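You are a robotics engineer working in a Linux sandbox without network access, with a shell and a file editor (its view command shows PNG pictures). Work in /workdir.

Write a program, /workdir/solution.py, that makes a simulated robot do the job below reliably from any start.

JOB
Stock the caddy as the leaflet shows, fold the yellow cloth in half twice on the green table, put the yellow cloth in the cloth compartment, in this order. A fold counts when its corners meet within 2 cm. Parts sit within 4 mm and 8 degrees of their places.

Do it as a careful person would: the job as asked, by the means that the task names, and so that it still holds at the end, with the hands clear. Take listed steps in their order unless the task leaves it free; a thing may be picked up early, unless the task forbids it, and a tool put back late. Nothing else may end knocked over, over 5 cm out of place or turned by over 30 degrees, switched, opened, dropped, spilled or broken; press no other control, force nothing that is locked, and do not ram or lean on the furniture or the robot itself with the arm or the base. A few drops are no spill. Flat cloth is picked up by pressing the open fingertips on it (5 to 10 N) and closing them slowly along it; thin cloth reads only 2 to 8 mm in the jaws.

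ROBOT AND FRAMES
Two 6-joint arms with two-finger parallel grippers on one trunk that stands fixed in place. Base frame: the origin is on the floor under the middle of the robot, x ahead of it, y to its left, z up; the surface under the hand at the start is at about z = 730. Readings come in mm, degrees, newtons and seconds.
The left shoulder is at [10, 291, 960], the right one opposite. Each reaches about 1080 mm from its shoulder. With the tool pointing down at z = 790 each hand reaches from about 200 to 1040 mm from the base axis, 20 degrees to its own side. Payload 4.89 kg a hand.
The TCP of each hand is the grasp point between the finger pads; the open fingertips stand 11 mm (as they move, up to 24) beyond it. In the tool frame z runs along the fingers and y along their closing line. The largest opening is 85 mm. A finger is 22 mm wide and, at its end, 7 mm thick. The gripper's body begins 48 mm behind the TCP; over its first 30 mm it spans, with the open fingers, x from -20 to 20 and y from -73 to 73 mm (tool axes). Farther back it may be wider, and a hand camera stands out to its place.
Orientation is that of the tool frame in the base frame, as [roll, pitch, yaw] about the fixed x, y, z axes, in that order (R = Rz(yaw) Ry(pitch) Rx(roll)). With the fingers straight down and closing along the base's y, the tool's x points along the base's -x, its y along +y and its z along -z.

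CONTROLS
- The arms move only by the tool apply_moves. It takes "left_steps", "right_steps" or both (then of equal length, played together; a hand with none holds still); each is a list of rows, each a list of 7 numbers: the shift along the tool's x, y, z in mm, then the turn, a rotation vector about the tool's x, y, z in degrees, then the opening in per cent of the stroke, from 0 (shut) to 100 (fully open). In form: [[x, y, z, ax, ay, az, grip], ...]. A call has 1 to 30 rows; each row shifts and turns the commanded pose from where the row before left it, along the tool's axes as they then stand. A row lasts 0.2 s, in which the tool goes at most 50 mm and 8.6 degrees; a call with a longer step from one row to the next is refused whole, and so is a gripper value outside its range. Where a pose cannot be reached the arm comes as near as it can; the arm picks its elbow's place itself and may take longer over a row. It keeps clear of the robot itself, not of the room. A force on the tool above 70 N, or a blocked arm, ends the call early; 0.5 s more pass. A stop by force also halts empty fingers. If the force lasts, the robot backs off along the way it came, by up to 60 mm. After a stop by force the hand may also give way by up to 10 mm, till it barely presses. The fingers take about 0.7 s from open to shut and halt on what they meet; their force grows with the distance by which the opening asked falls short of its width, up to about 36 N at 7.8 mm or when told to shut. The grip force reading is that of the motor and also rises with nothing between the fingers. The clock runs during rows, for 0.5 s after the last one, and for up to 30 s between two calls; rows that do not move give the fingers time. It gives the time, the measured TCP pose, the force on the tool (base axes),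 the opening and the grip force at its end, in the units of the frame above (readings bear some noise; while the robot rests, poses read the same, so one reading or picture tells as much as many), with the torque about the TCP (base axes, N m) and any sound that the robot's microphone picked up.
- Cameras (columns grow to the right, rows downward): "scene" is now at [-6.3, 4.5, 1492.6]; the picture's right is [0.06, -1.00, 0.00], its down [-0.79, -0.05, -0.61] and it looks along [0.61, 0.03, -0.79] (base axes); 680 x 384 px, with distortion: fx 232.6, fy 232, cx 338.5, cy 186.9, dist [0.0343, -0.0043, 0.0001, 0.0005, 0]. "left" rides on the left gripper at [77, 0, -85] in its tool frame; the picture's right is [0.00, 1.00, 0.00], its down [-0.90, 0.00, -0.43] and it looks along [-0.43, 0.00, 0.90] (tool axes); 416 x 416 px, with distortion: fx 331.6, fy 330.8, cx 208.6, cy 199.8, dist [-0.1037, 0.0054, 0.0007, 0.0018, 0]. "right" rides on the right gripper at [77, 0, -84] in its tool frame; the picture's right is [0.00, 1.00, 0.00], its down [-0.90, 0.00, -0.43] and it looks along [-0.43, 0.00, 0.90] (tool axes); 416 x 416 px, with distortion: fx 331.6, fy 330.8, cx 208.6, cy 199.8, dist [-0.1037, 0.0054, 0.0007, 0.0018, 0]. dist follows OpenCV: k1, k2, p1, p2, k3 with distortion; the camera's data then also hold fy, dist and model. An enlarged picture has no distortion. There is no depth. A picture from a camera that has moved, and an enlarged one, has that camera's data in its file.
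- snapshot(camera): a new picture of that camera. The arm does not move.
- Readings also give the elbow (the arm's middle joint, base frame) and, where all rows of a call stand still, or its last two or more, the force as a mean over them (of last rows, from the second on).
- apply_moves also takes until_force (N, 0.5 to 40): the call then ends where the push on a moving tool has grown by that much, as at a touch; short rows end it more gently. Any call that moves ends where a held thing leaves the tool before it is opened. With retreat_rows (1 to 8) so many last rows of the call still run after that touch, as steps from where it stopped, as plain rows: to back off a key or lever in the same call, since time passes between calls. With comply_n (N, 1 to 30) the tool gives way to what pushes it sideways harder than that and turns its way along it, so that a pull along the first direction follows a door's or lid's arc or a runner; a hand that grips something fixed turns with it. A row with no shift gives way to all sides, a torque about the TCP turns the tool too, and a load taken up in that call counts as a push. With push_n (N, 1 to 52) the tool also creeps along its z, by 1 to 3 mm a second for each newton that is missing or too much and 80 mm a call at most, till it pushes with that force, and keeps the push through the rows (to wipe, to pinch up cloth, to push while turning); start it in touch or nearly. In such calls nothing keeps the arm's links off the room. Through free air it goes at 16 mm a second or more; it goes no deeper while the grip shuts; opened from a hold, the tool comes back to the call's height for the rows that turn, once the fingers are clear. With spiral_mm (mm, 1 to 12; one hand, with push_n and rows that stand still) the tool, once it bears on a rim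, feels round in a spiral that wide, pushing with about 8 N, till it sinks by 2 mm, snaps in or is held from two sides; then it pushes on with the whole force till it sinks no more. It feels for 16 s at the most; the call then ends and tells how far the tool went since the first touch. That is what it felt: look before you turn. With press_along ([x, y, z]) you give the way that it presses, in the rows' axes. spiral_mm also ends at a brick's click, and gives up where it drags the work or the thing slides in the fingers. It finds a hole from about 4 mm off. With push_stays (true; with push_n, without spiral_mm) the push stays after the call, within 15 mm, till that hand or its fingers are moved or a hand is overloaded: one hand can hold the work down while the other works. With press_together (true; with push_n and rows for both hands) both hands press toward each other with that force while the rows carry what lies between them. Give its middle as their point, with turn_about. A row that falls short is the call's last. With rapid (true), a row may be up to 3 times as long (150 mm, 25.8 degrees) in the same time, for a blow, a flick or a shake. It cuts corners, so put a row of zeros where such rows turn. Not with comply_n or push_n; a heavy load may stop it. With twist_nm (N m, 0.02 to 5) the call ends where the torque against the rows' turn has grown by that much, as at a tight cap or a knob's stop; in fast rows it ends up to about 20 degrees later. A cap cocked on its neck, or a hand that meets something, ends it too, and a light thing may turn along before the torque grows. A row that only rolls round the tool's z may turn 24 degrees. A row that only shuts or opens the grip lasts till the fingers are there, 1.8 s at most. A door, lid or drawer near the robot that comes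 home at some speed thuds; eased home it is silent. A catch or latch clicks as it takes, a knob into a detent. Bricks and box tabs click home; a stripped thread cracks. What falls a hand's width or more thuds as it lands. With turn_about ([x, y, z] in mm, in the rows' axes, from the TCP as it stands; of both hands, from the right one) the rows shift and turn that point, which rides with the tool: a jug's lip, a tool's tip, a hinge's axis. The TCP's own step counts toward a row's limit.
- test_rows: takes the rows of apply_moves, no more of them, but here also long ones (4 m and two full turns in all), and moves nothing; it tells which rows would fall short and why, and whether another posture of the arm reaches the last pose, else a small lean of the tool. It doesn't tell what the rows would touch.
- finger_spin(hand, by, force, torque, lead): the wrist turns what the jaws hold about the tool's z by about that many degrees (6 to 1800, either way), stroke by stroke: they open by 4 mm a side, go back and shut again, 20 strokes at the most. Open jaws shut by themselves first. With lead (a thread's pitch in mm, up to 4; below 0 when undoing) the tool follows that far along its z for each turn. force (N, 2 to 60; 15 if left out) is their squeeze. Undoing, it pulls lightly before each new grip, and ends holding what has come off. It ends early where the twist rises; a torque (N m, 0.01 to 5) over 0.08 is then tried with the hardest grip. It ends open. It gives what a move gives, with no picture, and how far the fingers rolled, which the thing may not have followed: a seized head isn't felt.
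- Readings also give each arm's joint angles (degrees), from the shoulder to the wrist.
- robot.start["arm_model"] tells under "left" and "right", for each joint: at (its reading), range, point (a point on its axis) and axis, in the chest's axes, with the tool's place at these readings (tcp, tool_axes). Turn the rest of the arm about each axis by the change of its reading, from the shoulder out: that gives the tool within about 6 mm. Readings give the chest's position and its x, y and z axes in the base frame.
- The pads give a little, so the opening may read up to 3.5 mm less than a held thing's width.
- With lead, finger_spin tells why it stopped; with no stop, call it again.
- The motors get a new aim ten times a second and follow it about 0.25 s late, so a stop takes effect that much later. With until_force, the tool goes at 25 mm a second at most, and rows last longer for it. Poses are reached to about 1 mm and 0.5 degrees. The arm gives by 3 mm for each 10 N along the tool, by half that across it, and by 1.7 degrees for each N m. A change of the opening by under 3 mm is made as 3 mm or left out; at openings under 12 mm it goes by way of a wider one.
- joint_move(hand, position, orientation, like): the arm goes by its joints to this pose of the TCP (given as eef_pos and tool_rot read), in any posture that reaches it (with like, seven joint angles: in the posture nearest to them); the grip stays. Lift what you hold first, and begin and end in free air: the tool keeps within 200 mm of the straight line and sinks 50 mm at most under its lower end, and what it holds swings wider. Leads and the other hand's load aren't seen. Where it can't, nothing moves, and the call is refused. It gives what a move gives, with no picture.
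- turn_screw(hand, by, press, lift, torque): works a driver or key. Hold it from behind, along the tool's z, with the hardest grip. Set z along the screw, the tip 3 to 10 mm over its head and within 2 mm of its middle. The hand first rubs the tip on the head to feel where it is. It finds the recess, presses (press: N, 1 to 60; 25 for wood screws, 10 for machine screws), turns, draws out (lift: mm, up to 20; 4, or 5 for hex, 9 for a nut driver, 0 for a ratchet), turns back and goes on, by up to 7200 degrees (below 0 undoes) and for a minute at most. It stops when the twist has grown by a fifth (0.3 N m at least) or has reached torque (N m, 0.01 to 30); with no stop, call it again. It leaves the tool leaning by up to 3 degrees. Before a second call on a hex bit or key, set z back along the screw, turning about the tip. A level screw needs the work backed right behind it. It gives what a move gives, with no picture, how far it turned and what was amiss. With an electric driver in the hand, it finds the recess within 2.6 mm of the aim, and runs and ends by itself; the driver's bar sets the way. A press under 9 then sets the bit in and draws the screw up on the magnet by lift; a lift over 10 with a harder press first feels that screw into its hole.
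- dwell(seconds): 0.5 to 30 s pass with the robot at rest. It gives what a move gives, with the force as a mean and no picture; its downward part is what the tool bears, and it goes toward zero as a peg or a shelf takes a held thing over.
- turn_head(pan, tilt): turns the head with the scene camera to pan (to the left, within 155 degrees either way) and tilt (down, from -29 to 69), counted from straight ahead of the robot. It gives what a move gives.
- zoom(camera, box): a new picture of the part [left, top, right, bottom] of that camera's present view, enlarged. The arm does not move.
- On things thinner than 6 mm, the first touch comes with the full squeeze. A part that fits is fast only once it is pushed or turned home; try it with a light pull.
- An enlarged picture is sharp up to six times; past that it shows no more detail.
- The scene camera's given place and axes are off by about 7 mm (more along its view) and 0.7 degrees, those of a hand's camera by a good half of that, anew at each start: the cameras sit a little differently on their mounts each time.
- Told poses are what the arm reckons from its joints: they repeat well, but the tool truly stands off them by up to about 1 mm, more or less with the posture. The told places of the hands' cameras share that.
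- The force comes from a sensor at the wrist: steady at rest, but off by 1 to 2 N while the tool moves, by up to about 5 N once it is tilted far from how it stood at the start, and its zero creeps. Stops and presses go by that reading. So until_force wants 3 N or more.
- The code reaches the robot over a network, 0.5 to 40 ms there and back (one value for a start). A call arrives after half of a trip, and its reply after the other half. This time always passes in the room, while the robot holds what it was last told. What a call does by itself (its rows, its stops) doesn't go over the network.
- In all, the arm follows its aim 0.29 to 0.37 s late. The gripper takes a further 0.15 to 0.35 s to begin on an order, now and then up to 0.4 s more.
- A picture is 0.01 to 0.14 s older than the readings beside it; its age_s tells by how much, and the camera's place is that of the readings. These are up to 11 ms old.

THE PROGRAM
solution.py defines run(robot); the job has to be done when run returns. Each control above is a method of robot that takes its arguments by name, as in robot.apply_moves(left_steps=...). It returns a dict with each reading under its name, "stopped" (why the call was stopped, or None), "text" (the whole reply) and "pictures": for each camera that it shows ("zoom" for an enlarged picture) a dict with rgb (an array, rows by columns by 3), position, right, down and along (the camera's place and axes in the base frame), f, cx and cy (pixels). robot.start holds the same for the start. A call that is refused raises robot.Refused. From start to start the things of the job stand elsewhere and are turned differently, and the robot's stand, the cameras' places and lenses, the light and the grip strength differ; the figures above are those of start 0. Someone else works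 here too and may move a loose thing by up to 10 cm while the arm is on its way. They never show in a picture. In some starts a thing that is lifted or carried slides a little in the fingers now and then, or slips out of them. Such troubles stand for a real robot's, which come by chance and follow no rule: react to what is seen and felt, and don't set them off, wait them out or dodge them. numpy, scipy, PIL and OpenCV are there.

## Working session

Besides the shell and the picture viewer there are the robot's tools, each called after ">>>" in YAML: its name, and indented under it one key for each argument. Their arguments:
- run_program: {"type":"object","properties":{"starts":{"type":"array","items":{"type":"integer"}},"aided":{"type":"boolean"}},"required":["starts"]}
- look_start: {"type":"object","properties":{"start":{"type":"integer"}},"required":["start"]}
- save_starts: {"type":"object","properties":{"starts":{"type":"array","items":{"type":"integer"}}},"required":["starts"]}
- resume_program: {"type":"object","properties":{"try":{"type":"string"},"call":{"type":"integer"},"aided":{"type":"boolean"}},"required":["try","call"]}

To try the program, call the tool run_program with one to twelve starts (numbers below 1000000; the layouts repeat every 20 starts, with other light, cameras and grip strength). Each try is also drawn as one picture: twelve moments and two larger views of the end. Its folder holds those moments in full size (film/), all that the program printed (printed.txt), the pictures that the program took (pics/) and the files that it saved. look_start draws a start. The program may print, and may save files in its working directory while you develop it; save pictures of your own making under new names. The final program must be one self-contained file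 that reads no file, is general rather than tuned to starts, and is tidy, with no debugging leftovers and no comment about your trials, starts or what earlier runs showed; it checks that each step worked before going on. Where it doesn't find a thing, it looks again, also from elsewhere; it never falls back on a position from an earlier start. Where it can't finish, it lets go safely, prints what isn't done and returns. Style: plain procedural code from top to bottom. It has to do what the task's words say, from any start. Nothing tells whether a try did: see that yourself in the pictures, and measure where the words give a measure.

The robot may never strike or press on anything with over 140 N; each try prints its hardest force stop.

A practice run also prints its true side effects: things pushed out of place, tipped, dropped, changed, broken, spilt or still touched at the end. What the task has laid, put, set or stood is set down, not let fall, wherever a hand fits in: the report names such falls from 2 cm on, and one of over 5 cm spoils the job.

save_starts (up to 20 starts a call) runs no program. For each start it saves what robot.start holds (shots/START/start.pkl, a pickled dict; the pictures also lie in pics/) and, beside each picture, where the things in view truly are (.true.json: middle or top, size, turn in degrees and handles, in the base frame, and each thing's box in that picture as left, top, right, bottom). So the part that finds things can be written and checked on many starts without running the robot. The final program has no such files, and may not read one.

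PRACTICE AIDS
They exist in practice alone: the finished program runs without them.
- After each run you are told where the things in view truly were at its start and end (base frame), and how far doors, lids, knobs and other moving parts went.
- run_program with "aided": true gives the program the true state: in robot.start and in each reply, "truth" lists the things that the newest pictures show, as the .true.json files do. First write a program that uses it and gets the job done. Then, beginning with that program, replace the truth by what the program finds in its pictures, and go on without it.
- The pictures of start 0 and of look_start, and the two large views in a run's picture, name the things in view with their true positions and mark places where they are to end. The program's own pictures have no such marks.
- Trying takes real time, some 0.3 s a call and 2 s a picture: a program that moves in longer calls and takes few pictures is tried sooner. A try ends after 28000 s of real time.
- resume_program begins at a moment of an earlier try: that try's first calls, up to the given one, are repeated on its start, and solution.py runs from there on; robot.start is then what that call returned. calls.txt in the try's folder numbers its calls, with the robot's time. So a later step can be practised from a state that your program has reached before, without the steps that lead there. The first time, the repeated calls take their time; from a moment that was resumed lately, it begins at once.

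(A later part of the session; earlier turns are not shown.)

```bash
cd /workdir && for f in dev/hooks.py dev/chooks.py dev/r_fold.py dev/r_flat.py dev/t8.py dev/t9.py dev/tcl.py dev/mock.py dev/mock2.py dev/mkres.py dev/res.py cl.sh seq2.py; do echo "#### $f"; cat $f; done
```

```text
#### dev/hooks.py

# ======== development hooks
import sys as _sys, pickle as _pk, time as _tm
_T={}; _PICS=[]
def _f(v):
    if isinstance(v,(tuple,list)): return '('+' '.join(_f(x) for x in v)+')'
    if isinstance(v,np.ndarray):
        if v.shape==(3,3): return 'R'+_f(Rotation.from_matrix(v).as_euler('xyz',degrees=True))
        return '['+' '.join(_f(x) for x in v)+']' if v.size<13 else f'<{v.shape}>'
    if isinstance(v,(float,np.floating)): return f'{v:.2f}' if abs(v)<1.5 else f'{v:.1f}'
    if isinstance(v,dict): return '{}'
    return str(v)
def log(*a): open('log.txt','a').write(' '.join(_f(v) for v in a)+'\n')
_call=call; _N=[0]
def call(control,**kw):
    r=_call(control,**kw); _N[0]+=1
    f=_sys._getframe(1); st=[]
    while f and len(st)<3:
        if f.f_code.co_name not in('move','go','w','<lambda>'): st.append(f'{f.f_code.co_name}:{f.f_lineno}')
        f=f.f_back
    hs=[h for h in HANDS if h+'_steps' in kw]
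    log(f'#{_N[0]}',r.get('time'),control[:4],st[0],*[(h[0],np.array(r[h+'_eef_pos']),'F',np.array(r[h+'_ft_force']),'w',r[h+'_width'],'gf',round(r[h+'_grasp_force'])) for h in hs],*(['STOP',r['stopped'][15:80]] if r.get('stopped') else []))
    ex=[l for l in r.get('text','').split('\n') if l.strip() and not l.startswith(('left','right','chest','head','time','truth','scene','zoom'))]
    ex=[l for l in ex if not l.startswith('stopped')]
    if ex and control=='apply_moves': log('     TEXT',' | '.join(ex)[:200])
    for t in r.get('truth') or []:
        n=t['name'].replace('orange ',''); o=_T.get(n)
        if 'centre' in t and n!='yellow cloth' and 'shirt' not in n and o and (norm(np.subtract(o['centre'],t['centre']))>1.5 or abs(o.get('tilt',0)-t.get('tilt',0))>1): log('     TRUTH',n,np.array(t['centre']),'tilt',t.get('tilt'),'yaw',t.get('yaw'),'was',np.array(o['centre']))
        _T[n]=t
    return r
def _wrap(n,show=lambda a,r:r):
    g=globals()[n]
    def w(*a,**k):
        r=g(*a,**k); log('   ',n,*[x for x in a if isinstance(x,str)],'->',show(a,r)); return r
    globals()[n]=w
def _err(a,r):
    t=_T.get(a[1]); return (r[1],'err',middle(a[1],r[0])-t['centre']) if t else r
def _held(a,r):
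    t=_T.get(a[1]); _PICS.append(({k:v for k,v in a[0].items() if k in('rgb','position','right','down','along','f','fy','cx','cy','dist')},a[1],a[2],measured('right'),S['caddy'],t)); _pk.dump(_PICS,open('held.pkl','wb'))
    return (r[1],'d',r[0][0]-a[2][0],r[0][1]-a[2][1],'err',middle(a[1],held_pose(r[0]))-t['centre'] if t else 0)
for _n in('fit_mount','fit_caddy','upside_down','seated','parts_from_hand','table_bounds','find_leaflet'): _wrap(_n)
_wrap('fit_resting',_err); _wrap('plan_grasp',lambda a,r:(r[0],round(heading(r[1][1][:,1])-90),r[2])); _wrap('likeness',lambda a,r:r) if 0 else 0

_lk=likeness
def likeness(pic,name,pose,shifts):
    r=_lk(pic,name,pose,shifts)
    if len(shifts)==1: log('    likeness',name,r)
    return r
#### dev/chooks.py

# ======== cloth hooks
_ci=cloth_in; _K=[0]; _TAG=['']
def _corners():
    t=_T.get('yellow cloth'); return np.array(t['own_corners']) if t else None
def _gaps():
    O=_corners(); return [int(round(norm(O[i]-O[j]))) for i,j in((0,1),(1,2),(2,3),(3,0),(0,2),(1,3))] if O is not None else None
def cloth_in(pic,around,half,step,z):
    c=_ci(pic,around,half,step,z)
    if step==1 and c:
        _K[0]+=1; m=c[1].mean(0).round(); pts=flat(m,TABLE+z)+grid(230,1).reshape(461,461,3)[::-1,::-1]
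        u=project(pic,pts).astype(np.float32); im=np.ascontiguousarray(cv2.remap(pic['rgb'],u[...,0],u[...,1],cv2.INTER_LINEAR)[...,::-1])
        px=lambda q:(int(230-(q[1]-m[1])),int(230-(q[0]-m[0])))
        for q in tips(c): cv2.circle(im,px(q),3,(0,0,255),1)
        O=_corners()
        for i,q in enumerate(O if O is not None else []): cv2.putText(im,str(i),(px(q)[0]-4,px(q)[1]+4),0,0.5,(255,0,0),1)
        who=_sys._getframe(2).f_code.co_name[:7]
        cv2.imwrite(f'top{_K[0]:02d}_{who}.png',im)
        C=corners_of(c)
        log('LOOK',_K[0],who,'t',S['reply']['time'],'open',openness(c),'sides',sides_of(C),'flaws',flaws(c),'gaps',_gaps())
        _PICS.append((who,c[0].astype(np.float32),O,S['table'],S['caddy'],_N[0])); _pk.dump(_PICS,open('looks.pkl','wb'))
    return c
_pinch=pinch
def pinch(grips,*a,**k):
    r=_pinch(grips,*a,**k); log('PINCH',_sys._getframe(1).f_code.co_name,r,*[(h[0],g[0],width(h),round(S['reply'][h+'_grasp_force'])) for h,g in grips.items()]); return r
def _stocked():
    for n in PARTS: S['parts'][n]=holder_pose(n); S['stocked'].append(n)
#### dev/r_fold.py
def _rel(): 
    O=_corners(); return (O-O.mean(0)).round().astype(int).tolist()
def run(robot):
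    _resume(robot)
    cloth=cloth_in(snapshot('left'),work_area(),330,1,2); log('FLAT',S['reply']['time'],_gaps())
    first_fold(cloth); strip=look_at_cloth(work_area(),4); log('FOLD1',S['reply']['time'],_gaps())
    second_fold(strip); quarter=look_at_cloth(work_area(),8); log('FOLD2',S['reply']['time'],_gaps(),_rel())
    put_away(quarter); look_at_cloth(in_caddy(COMPARTMENT)[:2],14); log('STOW',S['reply']['time'],_gaps(),_rel(),_tm.strftime('%X'))
#### dev/r_flat.py
def run(robot):
    begin(robot); survey(); _stocked()
    cloth=spread(look_at_cloth()); log('FLAT',S['reply']['time'],_gaps(),flaws(cloth))
    first_fold(cloth); strip=look_at_cloth(work_area(),4); log('FOLD1',S['reply']['time'],_gaps())
    second_fold(strip); quarter=look_at_cloth(work_area(),8); log('FOLD2',S['reply']['time'],_gaps())
    put_away(quarter); look_at_cloth(in_caddy(COMPARTMENT)[:2],14); log('STOW',S['reply']['time'],_gaps(),(_corners()-in_caddy(COMPARTMENT)))
    park('left')
#### dev/t8.py
from tcl import *
from t9 import from_outline
import pickle
def apart(P): a,b=(arm_line(h,*P[h]) for h in HANDS); return np.linalg.norm(a[:,None]-b,axis=2).min()
def rect(c,a,w,h):
    u=np.stack(np.meshgrid(np.arange(-w/2,w/2),np.arange(-h/2,h/2)),-1).reshape(-1,2); R=spin(a)[:2,:2]
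    b=u[(abs(u[:,0])>w/2-1.5)|(abs(u[:,1])>h/2-1.5)]; return b@R.T+c,u@R.T+c
def watch(s):
    m=world(s); am=m.apply_moves; rec=[]
    def f(**kw):
        n=max(len(v) for k,v in kw.items() if 'steps' in k); worst=[999,0,0,999]
        for i in range(n):
            r=am(**{k:v[i:i+1] for k,v in kw.items() if 'steps' in k})
            sr=[stretch_and_roll(h,*m.P[h]) for h in HANDS]
            worst=[min(worst[0],apart(m.P)),max(worst[1],max(a for a,b in sr)),max(worst[2],max(abs(b) for a,b in sr)),min(worst[3],min(clearance(m.P[h][0]+hand_points(int(r[h+'_width']))@m.P[h][1].T) for h in HANDS))]
        rec.append(tuple(int(x) for x in worst)); return r
    G['snapshot']=lambda h:None
    def do(fn,*a):
        m.apply_moves=am; look_down(work_area(),490); m.apply_moves=f; rec.clear(); G[fn](*a); return list(rec)
    return do
if __name__=='__main__':
  for s in (11,0,13,9,5,18):
    do=watch(s); W=work_area(); print(s,S['caddy']); E1=W+[-45,10]; E2=W+[-125,-50]
    for fn,a in (('fold',(rect(W,0,274,274),0,44,E1,132)),('fold',(rect(E1+50*way(42),42,134,274),-48,38,E2,90)),('shift_folded',(rect(E2+[50,0],0,132,134),in_caddy(COMPARTMENT+[66,0,0])[:2],90,6))):
        r=do(fn,*a); print('  ',fn,*[r[0]]+r[-5:])
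#### dev/t9.py
from tcl import *
import pickle,re,collections
def from_outline(o):
    lo=o.min(0)-5; m=np.zeros((700,700),np.uint8); cv2.fillPoly(m,[(o-lo).round().astype(np.int32)[:,::-1]],1)
    return o.astype(float),np.argwhere(m)+lo
if __name__=='__main__':
  C=collections.defaultdict(list)
  for d in sorted(glob.glob(f'/workdir/runs/{sys.argv[1]}_start*')):
    looks=[x for x in pickle.load(open(d+'/looks.pkl','rb')) if isinstance(x[0],str)]; k=0
    for l in open(d+'/log.txt'):
        if l.startswith('LOOK'): k=int(l.split()[1])
        if l.startswith('PINCH stretch'):
            c=from_outline(looks[k-1][1]); O=looks[k-1][2]; T=tips(c)
            for h,x,y,w in re.findall(r'\((\w) \[(\S+) (\S+)\] (\S+)',l):
                q=np.array([float(x),float(y)]); t=min(T,key=lambda t:norm(t-q)); i=np.argmin(np.hypot(*(O[:,:2]-t).T))
                true=norm(O[i,:2]-t)<10
                C[('corner%d'%(i%2) if true else 'fold', 'flat' if flaw(c,t)<1.2 else 'other')].append(float(w)>0.9)
  for k,v in sorted(C.items()): print(k,sum(v),len(v))
#### dev/tcl.py
import sys,glob,json,cv2,numpy as np,time,os
sys.path.insert(0,'/workdir/dev'); from mock import *
from load import sheet
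G={}; exec(''.join(open(f).read() for f in sorted(glob.glob('/workdir/src/*.py'))),G); globals().update(G)
def world(s):
    m=Mock(s,[]); begin(m); T={t['name']:t for t in m.T}; c=T['grey caddy']['centre']
    S['caddy']=np.array([c[0],c[1],0.]); S['table']=(c[0]-195,c[1]-394,c[1]+730); S['leaflet']=(np.array([c[0]+194,c[1]+100,730.]),0)
    for n in PARTS: S['parts'][n]=holder_pose(n)
    return m
def load(p):
    c={k:np.array(v) if isinstance(v,list) else v for k,v in json.load(open(p[:-3]+'json')).items()}; c['rgb']=cv2.imread(p)[...,::-1].copy(); return c
if __name__=='__main__':
  for s in (0,1,3,4,13,11):
    world(s); used=[]
    for p in sorted(glob.glob(f'/workdir/runs/009_start{s}/pics/*left.png'))[1:9]:
        pic=load(p); t0=time.time(); c=cloth_in(pic,work_area(),330,1,2)
        if not c: continue
        plan=best_edge(c,used)
        used=stretch_edge(*plan) if plan else drag_out(c,used)
        C=corners_of(c); print(s,round(openness(c),2),sides_of(C).round(),flaws(c).round(1),bool(plan),plan and plan[-1],len(used),round(time.time()-t0,1))
        for q in C: iron(c,q)
    first_fold(c); second_fold(c); put_away(c)
#### dev/mock.py
import pickle,json,cv2,numpy as np,sys,os,glob
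from scipy.spatial.transform import Rotation as Rot
class Mock:
    class Refused(Exception): pass
    def __init__(s,start,pics):
        s.start=pickle.load(open(f'/workdir/shots/{start}/start.pkl','rb')); s.T=list(pickle.load(open('/workdir/dev/layouts.pkl','rb'))[start].values()); s.start['truth']=s.T
        s.r={k:v for k,v in s.start.items() if k!='pictures'}; s.pics=pics; s.n=0
        s.P={h:(np.array(s.r[h+'_eef_pos']),Rot.from_euler('xyz',s.r[h+'_tool_rot'],degrees=True).as_matrix()) for h in('left','right')}
    def apply_moves(s,**kw):
        s.r=dict(s.r,stopped=None,text='')
        for h in s.P:
            p,R=s.P[h]; rows=kw.get(h+'_steps',[]); assert len(rows)<=30
            for w in rows:
                assert np.linalg.norm(w[:3])<=50 and np.linalg.norm(w[3:6])<=8.6 and 0<=w[6]<=100,w
                p=p+R@w[:3]; R=R@Rot.from_rotvec(np.radians(w[3:6])).as_matrix(); s.r[h+'_width']=max(2,w[6]*.85)
            s.P[h]=p,R; s.r[h+'_eef_pos']=list(p); s.r[h+'_tool_rot']=list(Rot.from_matrix(R).as_euler('xyz',degrees=True)); s.r[h+'_grasp_force']=36
            s.r[h+'_ft_force']=[0,0,max(0,755-p[2])*3]
        s.r['time']+=.5+.2*max(len(kw.get(h+'_steps',[])) for h in s.P); return s.r
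    def snapshot(s,camera):
        p=s.pics[min(s.n,len(s.pics)-1)]; s.n+=camera=='left'; c={k:np.array(v) if isinstance(v,list) else v for k,v in json.load(open(p[:-3]+'json')).items()}; c['rgb']=cv2.imread(p)[...,::-1].copy()
        return dict(s.r,pictures={camera:c})
    def zoom(s,camera,box): return dict(s.r,pictures={})
if __name__=='__main__':
    os.makedirs('/tmp/mock',exist_ok=True); os.chdir('/tmp/mock'); open('log.txt','w'); G={}; exec(open('/workdir/solution.py').read(),G)
    G['run'](Mock(10,sorted(glob.glob('/workdir/runs/008_start10/pics/*left.png'))[1:])); print(open('log.txt').read())
#### dev/mock2.py
from mock import *
os.makedirs('/tmp/mock',exist_ok=True); os.chdir('/tmp/mock'); open('log.txt','w'); G={}; exec(open('/workdir/solution.py').read(),G)
m=Mock(7,sorted(glob.glob('/workdir/runs/009_start7/pics/*left.png'))[5:6]+[p for p in sorted(glob.glob('/workdir/runs/009_start7/pics/*left.png')) if p.split('/')[-1][:3] in sys.argv[1:]])
C=[[[438,7,731],[695,8,731],[698,282,731],[436,269,731]],[[543,14,731],[548,6,731],[542,278,731],[555,267,731]]]
T=[t for t in m.T if t['name']=='yellow cloth'][0]; T['own_corners']=C[0]
z=m.zoom
def zoom(**kw):
    T['own_corners']=[[548,6,731],[548,6,731],[542,278,731],[542,278,731]] if m.r['time']<55 else [[548,70,731]]*4; return z(**kw)
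m.zoom=zoom
G['run'](m); print(open('log.txt').read())
#### dev/mkres.py
import re,sys,glob,numpy as np
out={}
for d in sys.argv[1:]:
    L=open(d+'/log.txt').read()
    num=lambda s:[float(x) for x in re.findall(r'-?\d+\.?\d*',s)]
    m=[num(x) for x in re.findall(r'fit_mount -> (.*)',L)][-2:]; tb=num(re.search(r'table_bounds -> (.*)',L)[1]); lf=num(re.search(r'find_leaflet -> (.*)',L)[1])
    st=dict(left=m[0][:6],right=m[1][:6],caddy=m[1][6:9],table=tb,leaflet=lf[1:],name=d)
    for t in re.findall(r'^LOOK \d+ \S+ t (\S+)',L,re.M): out[float(t)]=out.get(float(t),[])+[st]
open('dev/res.py','w').write('_RES='+repr(out)+'''
def _resume(robot):
    begin(robot); t=robot.start['time']; r=call('snapshot',camera='left'); cands=[s for k,v in _RES.items() if abs(k-t)<0.35 for s in v]
    tc=_T.get('grey caddy'); st=min(cands,key=lambda s:norm(np.subtract(s['caddy'][:2],tc['centre'][:2])) if tc else 0)
    S.update(caddy=np.array(st['caddy']),table=tuple(st['table']),leaflet=(np.array(st['leaflet'][:3]),st['leaflet'][3]),mount={h:np.array(st[h]) for h in HANDS}); _stocked(); log('NOTE',st['name'],_tm.strftime('%X'))
''')
#### dev/res.py
_RES={50.6: [{'left': [-2.5, 1.17, -8.2, 0.12, 0.27, -0.19], 'right': [0.3, 3.3, 2.8, -0.02, -0.13, 0.27], 'caddy': [603.6, -140.2, 0.05], 'table': [410.6, -536.2, 587.8], 'leaflet': [847.6, -100.2, 730.0, 0.0], 'name': 'runs/025_start0'}, {'left': [0.84, 1.43, 2.3, 0.1, 0.14, -0.41], 'right': [2.3, -1.7, 1.6, -0.34, -0.29, -0.11], 'caddy': [703.2, -39.8, 0.03], 'table': [502.2, -439.8, 704.2], 'leaflet': [931.2, 36.2, 730.0, 7.5], 'name': 'runs/025_start5'}], 74.8: [{'left': [-2.5, 1.17, -8.2, 0.12, 0.27, -0.19], 'right': [0.3, 3.3, 2.8, -0.02, -0.13, 0.27], 'caddy': [603.6, -140.2, 0.05], 'table': [410.6, -536.2, 587.8], 'leaflet': [847.6, -100.2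, 730.0, 0.0], 'name': 'runs/025_start0'}, {'left': [0.84, 1.43, 2.3, 0.1, 0.14, -0.41], 'right': [2.3, -1.7, 1.6, -0.34, -0.29, -0.11], 'caddy': [703.2, -39.8, 0.03], 'table': [502.2, -439.8, 704.2], 'leaflet': [931.2, 36.2, 730.0, 7.5], 'name': 'runs/025_start5'}, {'left': [2.0, 1.9, -6.0, -0.12, -0.16, -0.19], 'right': [-4.8, -0.45, 3.1, -0.02, 0.13, -0.1], 'caddy': [753.0, -140.2, -0.16], 'table': [548.0, -540.2, 587.8], 'leaflet': [973.0, -64.2, 730.0, 7.5], 'name': 'runs/025_start9'}], 99.9: [{'left': [-2.5, 1.17, -8.2, 0.12, 0.27, -0.19], 'right': [0.3, 3.3, 2.8, -0.02, -0.13, 0.27], 'caddy': [603.6, -140.2, 0.05], 'table': [410.6, -536.2, 587.8], 'leaflet': [847.6, -100.2, 730.0, 0.0], 'name': 'runs/025_start0'}], 118.1: [{'left': [-2.5, 1.17, -8.2, 0.12, 0.27, -0.19], 'right': [0.3, 3.3, 2.8, -0.02, -0.13, 0.27], 'caddy': [603.6, -140.2, 0.05], 'table': [410.6, -536.2, 587.8], 'leaflet': [847.6, -100.2, 730.0, 0.0], 'name': 'runs/025_start0'}], 136.4: [{'left': [-2.5, 1.17, -8.2, 0.12, 0.27, -0.19], 'right': [0.3, 3.3, 2.8, -0.02, -0.13, 0.27], 'caddy': [603.6, -140.2, 0.05], 'table': [4< truncated 6602 characters >2.5, 0.0, -0.05, -0.49], 'caddy': [602.7, -91.4, -0.14], 'table': [405.7, -491.4, 636.6], 'leaflet': [842.7, -15.4, 730.0, 7.5], 'name': 'runs/025_start2'}], 369.9: [{'left': [0.61, -1.46, -5.1, -0.1, 0.45, -0.33], 'right': [-1.14, -0.19, -2.5, 0.0, -0.05, -0.49], 'caddy': [602.7, -91.4, -0.14], 'table': [405.7, -491.4, 636.6], 'leaflet': [842.7, -15.4, 730.0, 7.5], 'name': 'runs/025_start2'}], 383.5: [{'left': [0.61, -1.46, -5.1, -0.1, 0.45, -0.33], 'right': [-1.14, -0.19, -2.5, 0.0, -0.05, -0.49], 'caddy': [602.7, -91.4, -0.14], 'table': [405.7, -491.4, 636.6], 'leaflet': [842.7, -15.4, 730.0, 7.5], 'name': 'runs/025_start2'}], 399.2: [{'left': [0.61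, -1.46, -5.1, -0.1, 0.45, -0.33], 'right': [-1.14, -0.19, -2.5, 0.0, -0.05, -0.49], 'caddy': [602.7, -91.4, -0.14], 'table': [405.7, -491.4, 636.6], 'leaflet': [842.7, -15.4, 730.0, 7.5], 'name': 'runs/025_start2'}], 401.1: [{'left': [0.61, -1.46, -5.1, -0.1, 0.45, -0.33], 'right': [-1.14, -0.19, -2.5, 0.0, -0.05, -0.49], 'caddy': [602.7, -91.4, -0.14], 'table': [405.7, -491.4, 636.6], 'leaflet': [842.7, -15.4, 730.0, 7.5], 'name': 'runs/025_start2'}], 418.1: [{'left': [0.61, -1.46, -5.1, -0.1, 0.45, -0.33], 'right': [-1.14, -0.19, -2.5, 0.0, -0.05, -0.49], 'caddy': [602.7, -91.4, -0.14], 'table': [405.7, -491.4, 636.6], 'leaflet': [842.7, -15.4, 730.0, 7.5], 'name': 'runs/025_start2'}], 420.3: [{'left': [0.61, -1.46, -5.1, -0.1, 0.45, -0.33], 'right': [-1.14, -0.19, -2.5, 0.0, -0.05, -0.49], 'caddy': [602.7, -91.4, -0.14], 'table': [405.7, -491.4, 636.6], 'leaflet': [842.7, -15.4, 730.0, 7.5], 'name': 'runs/025_start2'}], 451.1: [{'left': [0.61, -1.46, -5.1, -0.1, 0.45, -0.33], 'right': [-1.14, -0.19, -2.5, 0.0, -0.05, -0.49], 'caddy': [602.7, -91.4, -0.14], 'table': [405.7, -491.4, 636.6], 'leaflet': [842.7, -15.4, 730.0, 7.5], 'name': 'runs/025_start2'}], 465.4: [{'left': [0.61, -1.46, -5.1, -0.1, 0.45, -0.33], 'right': [-1.14, -0.19, -2.5, 0.0, -0.05, -0.49], 'caddy': [602.7, -91.4, -0.14], 'table': [405.7, -491.4, 636.6], 'leaflet': [842.7, -15.4, 730.0, 7.5], 'name': 'runs/025_start2'}], 483.1: [{'left': [0.61, -1.46, -5.1, -0.1, 0.45, -0.33], 'right': [-1.14, -0.19, -2.5, 0.0, -0.05, -0.49], 'caddy': [602.7, -91.4, -0.14], 'table': [405.7, -491.4, 636.6], 'leaflet': [842.7, -15.4, 730.0, 7.5], 'name': 'runs/025_start2'}], 497.4: [{'left': [0.61, -1.46, -5.1, -0.1, 0.45, -0.33], 'right': [-1.14, -0.19, -2.5, 0.0, -0.05, -0.49], 'caddy': [602.7, -91.4, -0.14], 'table':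 [405.7, -491.4, 636.6], 'leaflet': [842.7, -15.4, 730.0, 7.5], 'name': 'runs/025_start2'}], 532.3: [{'left': [0.61, -1.46, -5.1, -0.1, 0.45, -0.33], 'right': [-1.14, -0.19, -2.5, 0.0, -0.05, -0.49], 'caddy': [602.7, -91.4, -0.14], 'table': [405.7, -491.4, 636.6], 'leaflet': [842.7, -15.4, 730.0, 7.5], 'name': 'runs/025_start2'}], 560.2: [{'left': [0.61, -1.46, -5.1, -0.1, 0.45, -0.33], 'right': [-1.14, -0.19, -2.5, 0.0, -0.05, -0.49], 'caddy': [602.7, -91.4, -0.14], 'table': [405.7, -491.4, 636.6], 'leaflet': [842.7, -15.4, 730.0, 7.5], 'name': 'runs/025_start2'}], 579.6: [{'left': [0.61, -1.46, -5.1, -0.1, 0.45, -0.33], 'right': [-1.14, -0.19, -2.5, 0.0, -0.05, -0.49], 'caddy': [602.7, -91.4, -0.14], 'table': [405.7, -491.4, 636.6], 'leaflet': [842.7, -15.4, 730.0, 7.5], 'name': 'runs/025_start2'}], 100.5: [{'left': [0.84, 1.43, 2.3, 0.1, 0.14, -0.41], 'right': [2.3, -1.7, 1.6, -0.34, -0.29, -0.11], 'caddy': [703.2, -39.8, 0.03], 'table': [502.2, -439.8, 704.2], 'leaflet': [931.2, 36.2, 730.0, 7.5], 'name': 'runs/025_start5'}], 121.7: [{'left': [0.84, 1.43, 2.3, 0.1, 0.14, -0.41], 'right': [2.3, -1.7, 1.6, -0.34, -0.29, -0.11], 'caddy': [703.2, -39.8, 0.03], 'table': [502.2, -439.8, 704.2], 'leaflet': [931.2, 36.2, 730.0, 7.5], 'name': 'runs/025_start5'}], 147.4: [{'left': [0.84, 1.43, 2.3, 0.1, 0.14, -0.41], 'right': [2.3, -1.7, 1.6, -0.34, -0.29, -0.11], 'caddy': [703.2, -39.8, 0.03], 'table': [502.2, -439.8, 704.2], 'leaflet': [931.2, 36.2, 730.0, 7.5], 'name': 'runs/025_start5'}], 161.6: [{'left': [0.84, 1.43, 2.3, 0.1, 0.14, -0.41], 'right': [2.3, -1.7, 1.6, -0.34, -0.29, -0.11], 'caddy': [703.2, -39.8, 0.03], 'table': [502.2, -439.8, 704.2], 'leaflet': [931.2, 36.2, 730.0, 7.5], 'name': 'runs/025_start5'}], 179.7: [{'left': [0.84, 1.43, 2.3, 0.1, 0.14, -0.41], 'right':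 [2.3, -1.7, 1.6, -0.34, -0.29, -0.11], 'caddy': [703.2, -39.8, 0.03], 'table': [502.2, -439.8, 704.2], 'leaflet': [931.2, 36.2, 730.0, 7.5], 'name': 'runs/025_start5'}], 210.9: [{'left': [0.84, 1.43, 2.3, 0.1, 0.14, -0.41], 'right': [2.3, -1.7, 1.6, -0.34, -0.29, -0.11], 'caddy': [703.2, -39.8, 0.03], 'table': [502.2, -439.8, 704.2], 'leaflet': [931.2, 36.2, 730.0, 7.5], 'name': 'runs/025_start5'}], 241.6: [{'left': [0.84, 1.43, 2.3, 0.1, 0.14, -0.41], 'right': [2.3, -1.7, 1.6, -0.34, -0.29, -0.11], 'caddy': [703.2, -39.8, 0.03], 'table': [502.2, -439.8, 704.2], 'leaflet': [931.2, 36.2, 730.0, 7.5], 'name': 'runs/025_start5'}], 261.4: [{'left': [0.84, 1.43, 2.3, 0.1, 0.14, -0.41], 'right': [2.3, -1.7, 1.6, -0.34, -0.29, -0.11], 'caddy': [703.2, -39.8, 0.03], 'table': [502.2, -439.8, 704.2], 'leaflet': [931.2, 36.2, 730.0, 7.5], 'name': 'runs/025_start5'}], 48.8: [{'left': [2.0, 1.9, -6.0, -0.12, -0.16, -0.19], 'right': [-4.8, -0.45, 3.1, -0.02, 0.13, -0.1], 'caddy': [753.0, -140.2, -0.16], 'table': [548.0, -540.2, 587.8], 'leaflet': [973.0, -64.2, 730.0, 7.5], 'name': 'runs/025_start9'}], 102.4: [{'left': [2.0, 1.9, -6.0, -0.12, -0.16, -0.19], 'right': [-4.8, -0.45, 3.1, -0.02, 0.13, -0.1], 'caddy': [753.0, -140.2, -0.16], 'table': [548.0, -540.2, 587.8], 'leaflet': [973.0, -64.2, 730.0, 7.5], 'name': 'runs/025_start9'}], 133.1: [{'left': [2.0, 1.9, -6.0, -0.12, -0.16, -0.19], 'right': [-4.8, -0.45, 3.1, -0.02, 0.13, -0.1], 'caddy': [753.0, -140.2, -0.16], 'table': [548.0, -540.2, 587.8], 'leaflet': [973.0, -64.2, 730.0, 7.5], 'name': 'runs/025_start9'}], 159.3: [{'left': [2.0, 1.9, -6.0, -0.12, -0.16, -0.19], 'right': [-4.8, -0.45, 3.1, -0.02, 0.13, -0.1], 'caddy': [753.0, -140.2, -0.16], 'table': [548.0, -540.2, 587.8], 'leaflet': [973.0, -64.2, 730.0, 7.5], 'name': 'runs/025_start9'}],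 176.1: [{'left': [2.0, 1.9, -6.0, -0.12, -0.16, -0.19], 'right': [-4.8, -0.45, 3.1, -0.02, 0.13, -0.1], 'caddy': [753.0, -140.2, -0.16], 'table': [548.0, -540.2, 587.8], 'leaflet': [973.0, -64.2, 730.0, 7.5], 'name': 'runs/025_start9'}], 191.7: [{'left': [2.0, 1.9, -6.0, -0.12, -0.16, -0.19], 'right': [-4.8, -0.45, 3.1, -0.02, 0.13, -0.1], 'caddy': [753.0, -140.2, -0.16], 'table': [548.0, -540.2, 587.8], 'leaflet': [973.0, -64.2, 730.0, 7.5], 'name': 'runs/025_start9'}], 206.8: [{'left': [2.0, 1.9, -6.0, -0.12, -0.16, -0.19], 'right': [-4.8, -0.45, 3.1, -0.02, 0.13, -0.1], 'caddy': [753.0, -140.2, -0.16], 'table': [548.0, -540.2, 587.8], 'leaflet': [973.0, -64.2, 730.0, 7.5], 'name': 'runs/025_start9'}], 221.3: [{'left': [2.0, 1.9, -6.0, -0.12, -0.16, -0.19], 'right': [-4.8, -0.45, 3.1, -0.02, 0.13, -0.1], 'caddy': [753.0, -140.2, -0.16], 'table': [548.0, -540.2, 587.8], 'leaflet': [973.0, -64.2, 730.0, 7.5], 'name': 'runs/025_start9'}], 238.6: [{'left': [2.0, 1.9, -6.0, -0.12, -0.16, -0.19], 'right': [-4.8, -0.45, 3.1, -0.02, 0.13, -0.1], 'caddy': [753.0, -140.2, -0.16], 'table': [548.0, -540.2, 587.8], 'leaflet': [973.0, -64.2, 730.0, 7.5], 'name': 'runs/025_start9'}], 254.3: [{'left': [2.0, 1.9, -6.0, -0.12, -0.16, -0.19], 'right': [-4.8, -0.45, 3.1, -0.02, 0.13, -0.1], 'caddy': [753.0, -140.2, -0.16], 'table': [548.0, -540.2, 587.8], 'leaflet': [973.0, -64.2, 730.0, 7.5], 'name': 'runs/025_start9'}], 284.8: [{'left': [2.0, 1.9, -6.0, -0.12, -0.16, -0.19], 'right': [-4.8, -0.45, 3.1, -0.02, 0.13, -0.1], 'caddy': [753.0, -140.2, -0.16], 'table': [548.0, -540.2, 587.8], 'leaflet': [973.0, -64.2, 730.0, 7.5], 'name': 'runs/025_start9'}], 310.6: [{'left': [2.0, 1.9, -6.0, -0.12, -0.16, -0.19], 'right': [-4.8, -0.45, 3.1, -0.02, 0.13, -0.1], 'caddy': [753.0, -140.2, -0.16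], 'table': [548.0, -540.2, 587.8], 'leaflet': [973.0, -64.2, 730.0, 7.5], 'name': 'runs/025_start9'}], 330.5: [{'left': [2.0, 1.9, -6.0, -0.12, -0.16, -0.19], 'right': [-4.8, -0.45, 3.1, -0.02, 0.13, -0.1], 'caddy': [753.0, -140.2, -0.16], 'table': [548.0, -540.2, 587.8], 'leaflet': [973.0, -64.2, 730.0, 7.5], 'name': 'runs/025_start9'}], 49.6: [{'left': [3.2, 2.1, -6.7, 0.24, -0.19, -0.22], 'right': [-2.8, -5.0, 7.9, 0.41, -0.18, 0.1], 'caddy': [552.6, -40.7, 0.06], 'table': [355.6, -452.7, 695.3], 'leaflet': [748.6, 83.3, 730.0, 0.0], 'name': 'runs/025_start11'}], 75.3: [{'left': [3.2, 2.1, -6.7, 0.24, -0.19, -0.22], 'right': [-2.8, -5.0, 7.9, 0.41, -0.18, 0.1], 'caddy': [552.6, -40.7, 0.06], 'table': [355.6, -452.7, 695.3], 'leaflet': [748.6, 83.3, 730.0, 0.0], 'name': 'runs/025_start11'}], 100.1: [{'left': [3.2, 2.1, -6.7, 0.24, -0.19, -0.22], 'right': [-2.8, -5.0, 7.9, 0.41, -0.18, 0.1], 'caddy': [552.6, -40.7, 0.06], 'table': [355.6, -452.7, 695.3], 'leaflet': [748.6, 83.3, 730.0, 0.0], 'name': 'runs/025_start11'}], 116.7: [{'left': [3.2, 2.1, -6.7, 0.24, -0.19, -0.22], 'right': [-2.8, -5.0, 7.9, 0.41, -0.18, 0.1], 'caddy': [552.6, -40.7, 0.06], 'table': [355.6, -452.7, 695.3], 'leaflet': [748.6, 83.3, 730.0, 0.0], 'name': 'runs/025_start11'}], 142.1: [{'left': [3.2, 2.1, -6.7, 0.24, -0.19, -0.22], 'right': [-2.8, -5.0, 7.9, 0.41, -0.18, 0.1], 'caddy': [552.6, -40.7, 0.06], 'table': [355.6, -452.7, 695.3], 'leaflet': [748.6, 83.3, 730.0, 0.0], 'name': 'runs/025_start11'}], 155.1: [{'left': [3.2, 2.1, -6.7, 0.24, -0.19, -0.22], 'right': [-2.8, -5.0, 7.9, 0.41, -0.18, 0.1], 'caddy': [552.6, -40.7, 0.06], 'table': [355.6, -452.7, 695.3], 'leaflet': [748.6, 83.3, 730.0, 0.0], 'name': 'runs/025_start11'}], 171.9: [{'left': [3.2, 2.1, -6.7, 0.24, -0.19, -0.22], 'right':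 [-2.8, -5.0, 7.9, 0.41, -0.18, 0.1], 'caddy': [552.6, -40.7, 0.06], 'table': [355.6, -452.7, 695.3], 'leaflet': [748.6, 83.3, 730.0, 0.0], 'name': 'runs/025_start11'}], 207.7: [{'left': [3.2, 2.1, -6.7, 0.24, -0.19, -0.22], 'right': [-2.8, -5.0, 7.9, 0.41, -0.18, 0.1], 'caddy': [552.6, -40.7, 0.06], 'table': [355.6, -452.7, 695.3], 'leaflet': [748.6, 83.3, 730.0, 0.0], 'name': 'runs/025_start11'}], 234.5: [{'left': [3.2, 2.1, -6.7, 0.24, -0.19, -0.22], 'right': [-2.8, -5.0, 7.9, 0.41, -0.18, 0.1], 'caddy': [552.6, -40.7, 0.06], 'table': [355.6, -452.7, 695.3], 'leaflet': [748.6, 83.3, 730.0, 0.0], 'name': 'runs/025_start11'}], 253.3: [{'left': [3.2, 2.1, -6.7, 0.24, -0.19, -0.22], 'right': [-2.8, -5.0, 7.9, 0.41, -0.18, 0.1], 'caddy': [552.6, -40.7, 0.06], 'table': [355.6, -452.7, 695.3], 'leaflet': [748.6, 83.3, 730.0, 0.0], 'name': 'runs/025_start11'}], 51.3: [{'left': [4.8, -0.23, -10.3, 0.29, 0.27, -0.12], 'right': [1.9, -1.22, 5.5, 0.03, 0.31, 0.68], 'caddy': [753.2, -41.1, -0.09], 'table': [552.2, -441.1, 686.9], 'leaflet': [1033.2, -103.1, 730.0, 0.0], 'name': 'runs/025_start18'}], 76.1: [{'left': [4.8, -0.23, -10.3, 0.29, 0.27, -0.12], 'right': [1.9, -1.22, 5.5, 0.03, 0.31, 0.68], 'caddy': [753.2, -41.1, -0.09], 'table': [552.2, -441.1, 686.9], 'leaflet': [1033.2, -103.1, 730.0, 0.0], 'name': 'runs/025_start18'}], 96.6: [{'left': [4.8, -0.23, -10.3, 0.29, 0.27, -0.12], 'right': [1.9, -1.22, 5.5, 0.03, 0.31, 0.68], 'caddy': [753.2, -41.1, -0.09], 'table': [552.2, -441.1, 686.9], 'leaflet': [1033.2, -103.1, 730.0, 0.0], 'name': 'runs/025_start18'}], 123.5: [{'left': [4.8, -0.23, -10.3, 0.29, 0.27, -0.12], 'right': [1.9, -1.22, 5.5, 0.03, 0.31, 0.68], 'caddy': [753.2, -41.1, -0.09], 'table': [552.2, -441.1, 686.9], 'leaflet': [1033.2, -103.1, 730.0, 0.0], 'name': 'runs/025_start18'}],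 149.6: [{'left': [4.8, -0.23, -10.3, 0.29, 0.27, -0.12], 'right': [1.9, -1.22, 5.5, 0.03, 0.31, 0.68], 'caddy': [753.2, -41.1, -0.09], 'table': [552.2, -441.1, 686.9], 'leaflet': [1033.2, -103.1, 730.0, 0.0], 'name': 'runs/025_start18'}], 166.8: [{'left': [4.8, -0.23, -10.3, 0.29, 0.27, -0.12], 'right': [1.9, -1.22, 5.5, 0.03, 0.31, 0.68], 'caddy': [753.2, -41.1, -0.09], 'table': [552.2, -441.1, 686.9], 'leaflet': [1033.2, -103.1, 730.0, 0.0], 'name': 'runs/025_start18'}], 193.5: [{'left': [4.8, -0.23, -10.3, 0.29, 0.27, -0.12], 'right': [1.9, -1.22, 5.5, 0.03, 0.31, 0.68], 'caddy': [753.2, -41.1, -0.09], 'table': [552.2, -441.1, 686.9], 'leaflet': [1033.2, -103.1, 730.0, 0.0], 'name': 'runs/025_start18'}], 211.2: [{'left': [4.8, -0.23, -10.3, 0.29, 0.27, -0.12], 'right': [1.9, -1.22, 5.5, 0.03, 0.31, 0.68], 'caddy': [753.2, -41.1, -0.09], 'table': [552.2, -441.1, 686.9], 'leaflet': [1033.2, -103.1, 730.0, 0.0], 'name': 'runs/025_start18'}], 225.6: [{'left': [4.8, -0.23, -10.3, 0.29, 0.27, -0.12], 'right': [1.9, -1.22, 5.5, 0.03, 0.31, 0.68], 'caddy': [753.2, -41.1, -0.09], 'table': [552.2, -441.1, 686.9], 'leaflet': [1033.2, -103.1, 730.0, 0.0], 'name': 'runs/025_start18'}], 244.2: [{'left': [4.8, -0.23, -10.3, 0.29, 0.27, -0.12], 'right': [1.9, -1.22, 5.5, 0.03, 0.31, 0.68], 'caddy': [753.2, -41.1, -0.09], 'table': [552.2, -441.1, 686.9], 'leaflet': [1033.2, -103.1, 730.0, 0.0], 'name': 'runs/025_start18'}], 274.0: [{'left': [4.8, -0.23, -10.3, 0.29, 0.27, -0.12], 'right': [1.9, -1.22, 5.5, 0.03, 0.31, 0.68], 'caddy': [753.2, -41.1, -0.09], 'table': [552.2, -441.1, 686.9], 'leaflet': [1033.2, -103.1, 730.0, 0.0], 'name': 'runs/025_start18'}], 303.4: [{'left': [4.8, -0.23, -10.3, 0.29, 0.27, -0.12], 'right': [1.9, -1.22, 5.5, 0.03, 0.31, 0.68], 'caddy': [753.2, -41.1,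 -0.09], 'table': [552.2, -441.1, 686.9], 'leaflet': [1033.2, -103.1, 730.0, 0.0], 'name': 'runs/025_start18'}], 324.6: [{'left': [4.8, -0.23, -10.3, 0.29, 0.27, -0.12], 'right': [1.9, -1.22, 5.5, 0.03, 0.31, 0.68], 'caddy': [753.2, -41.1, -0.09], 'table': [552.2, -441.1, 686.9], 'leaflet': [1033.2, -103.1, 730.0, 0.0], 'name': 'runs/025_start18'}]}
def _resume(robot):
    begin(robot); t=robot.start['time']; r=call('snapshot',camera='left'); cands=[s for k,v in _RES.items() if abs(k-t)<0.35 for s in v]
    tc=_T.get('grey caddy'); st=min(cands,key=lambda s:norm(np.subtract(s['caddy'][:2],tc['centre'][:2])) if tc else 0)
    S.update(caddy=np.array(st['caddy']),table=tuple(st['table']),leaflet=(np.array(st['leaflet'][:3]),st['leaflet'][3]),mount={h:np.array(st[h]) for h in HANDS}); _stocked(); log('NOTE',st['name'],_tm.strftime('%X'))
#### cl.sh
#!/bin/bash
# cl.sh run starts...
r=$1; shift
for s in "$@"; do echo "== $s"; grep -E "^(LOOK|PINCH|FLAT|FOLD|STOW|NOTE)|STOP.*(block|left the|70)" runs/${r}_start$s/log.txt | sed -E 's/\.[0-9]\b//g' | cut -c1-150; done
python3 seq.py $r ${H:-180} "$@"
#### seq2.py
import sys,glob,cv2,numpy as np
run=sys.argv[1]; H=int(sys.argv[2]); C=int(sys.argv[3]); rows=[]
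for s in sys.argv[4:]:
    ims=[]
    for f in sorted(glob.glob(f'runs/{run}_start{s}/top*.png')):
        im=cv2.imread(f); im=cv2.resize(im,(H,H),interpolation=cv2.INTER_AREA); cv2.putText(im,s+' '+f.split('top')[-1][:2],(2,12),0,.45,(255,255,255),1); ims.append(im)
    for i in range(0,len(ims),C): rows.append(np.hstack(ims[i:i+C]))
W=max(r.shape[1] for r in rows)
cv2.imwrite('pics/m.png',np.vstack([np.pad(r,((0,0),(0,W-r.shape[1]),(0,0))) for r in rows]))
```

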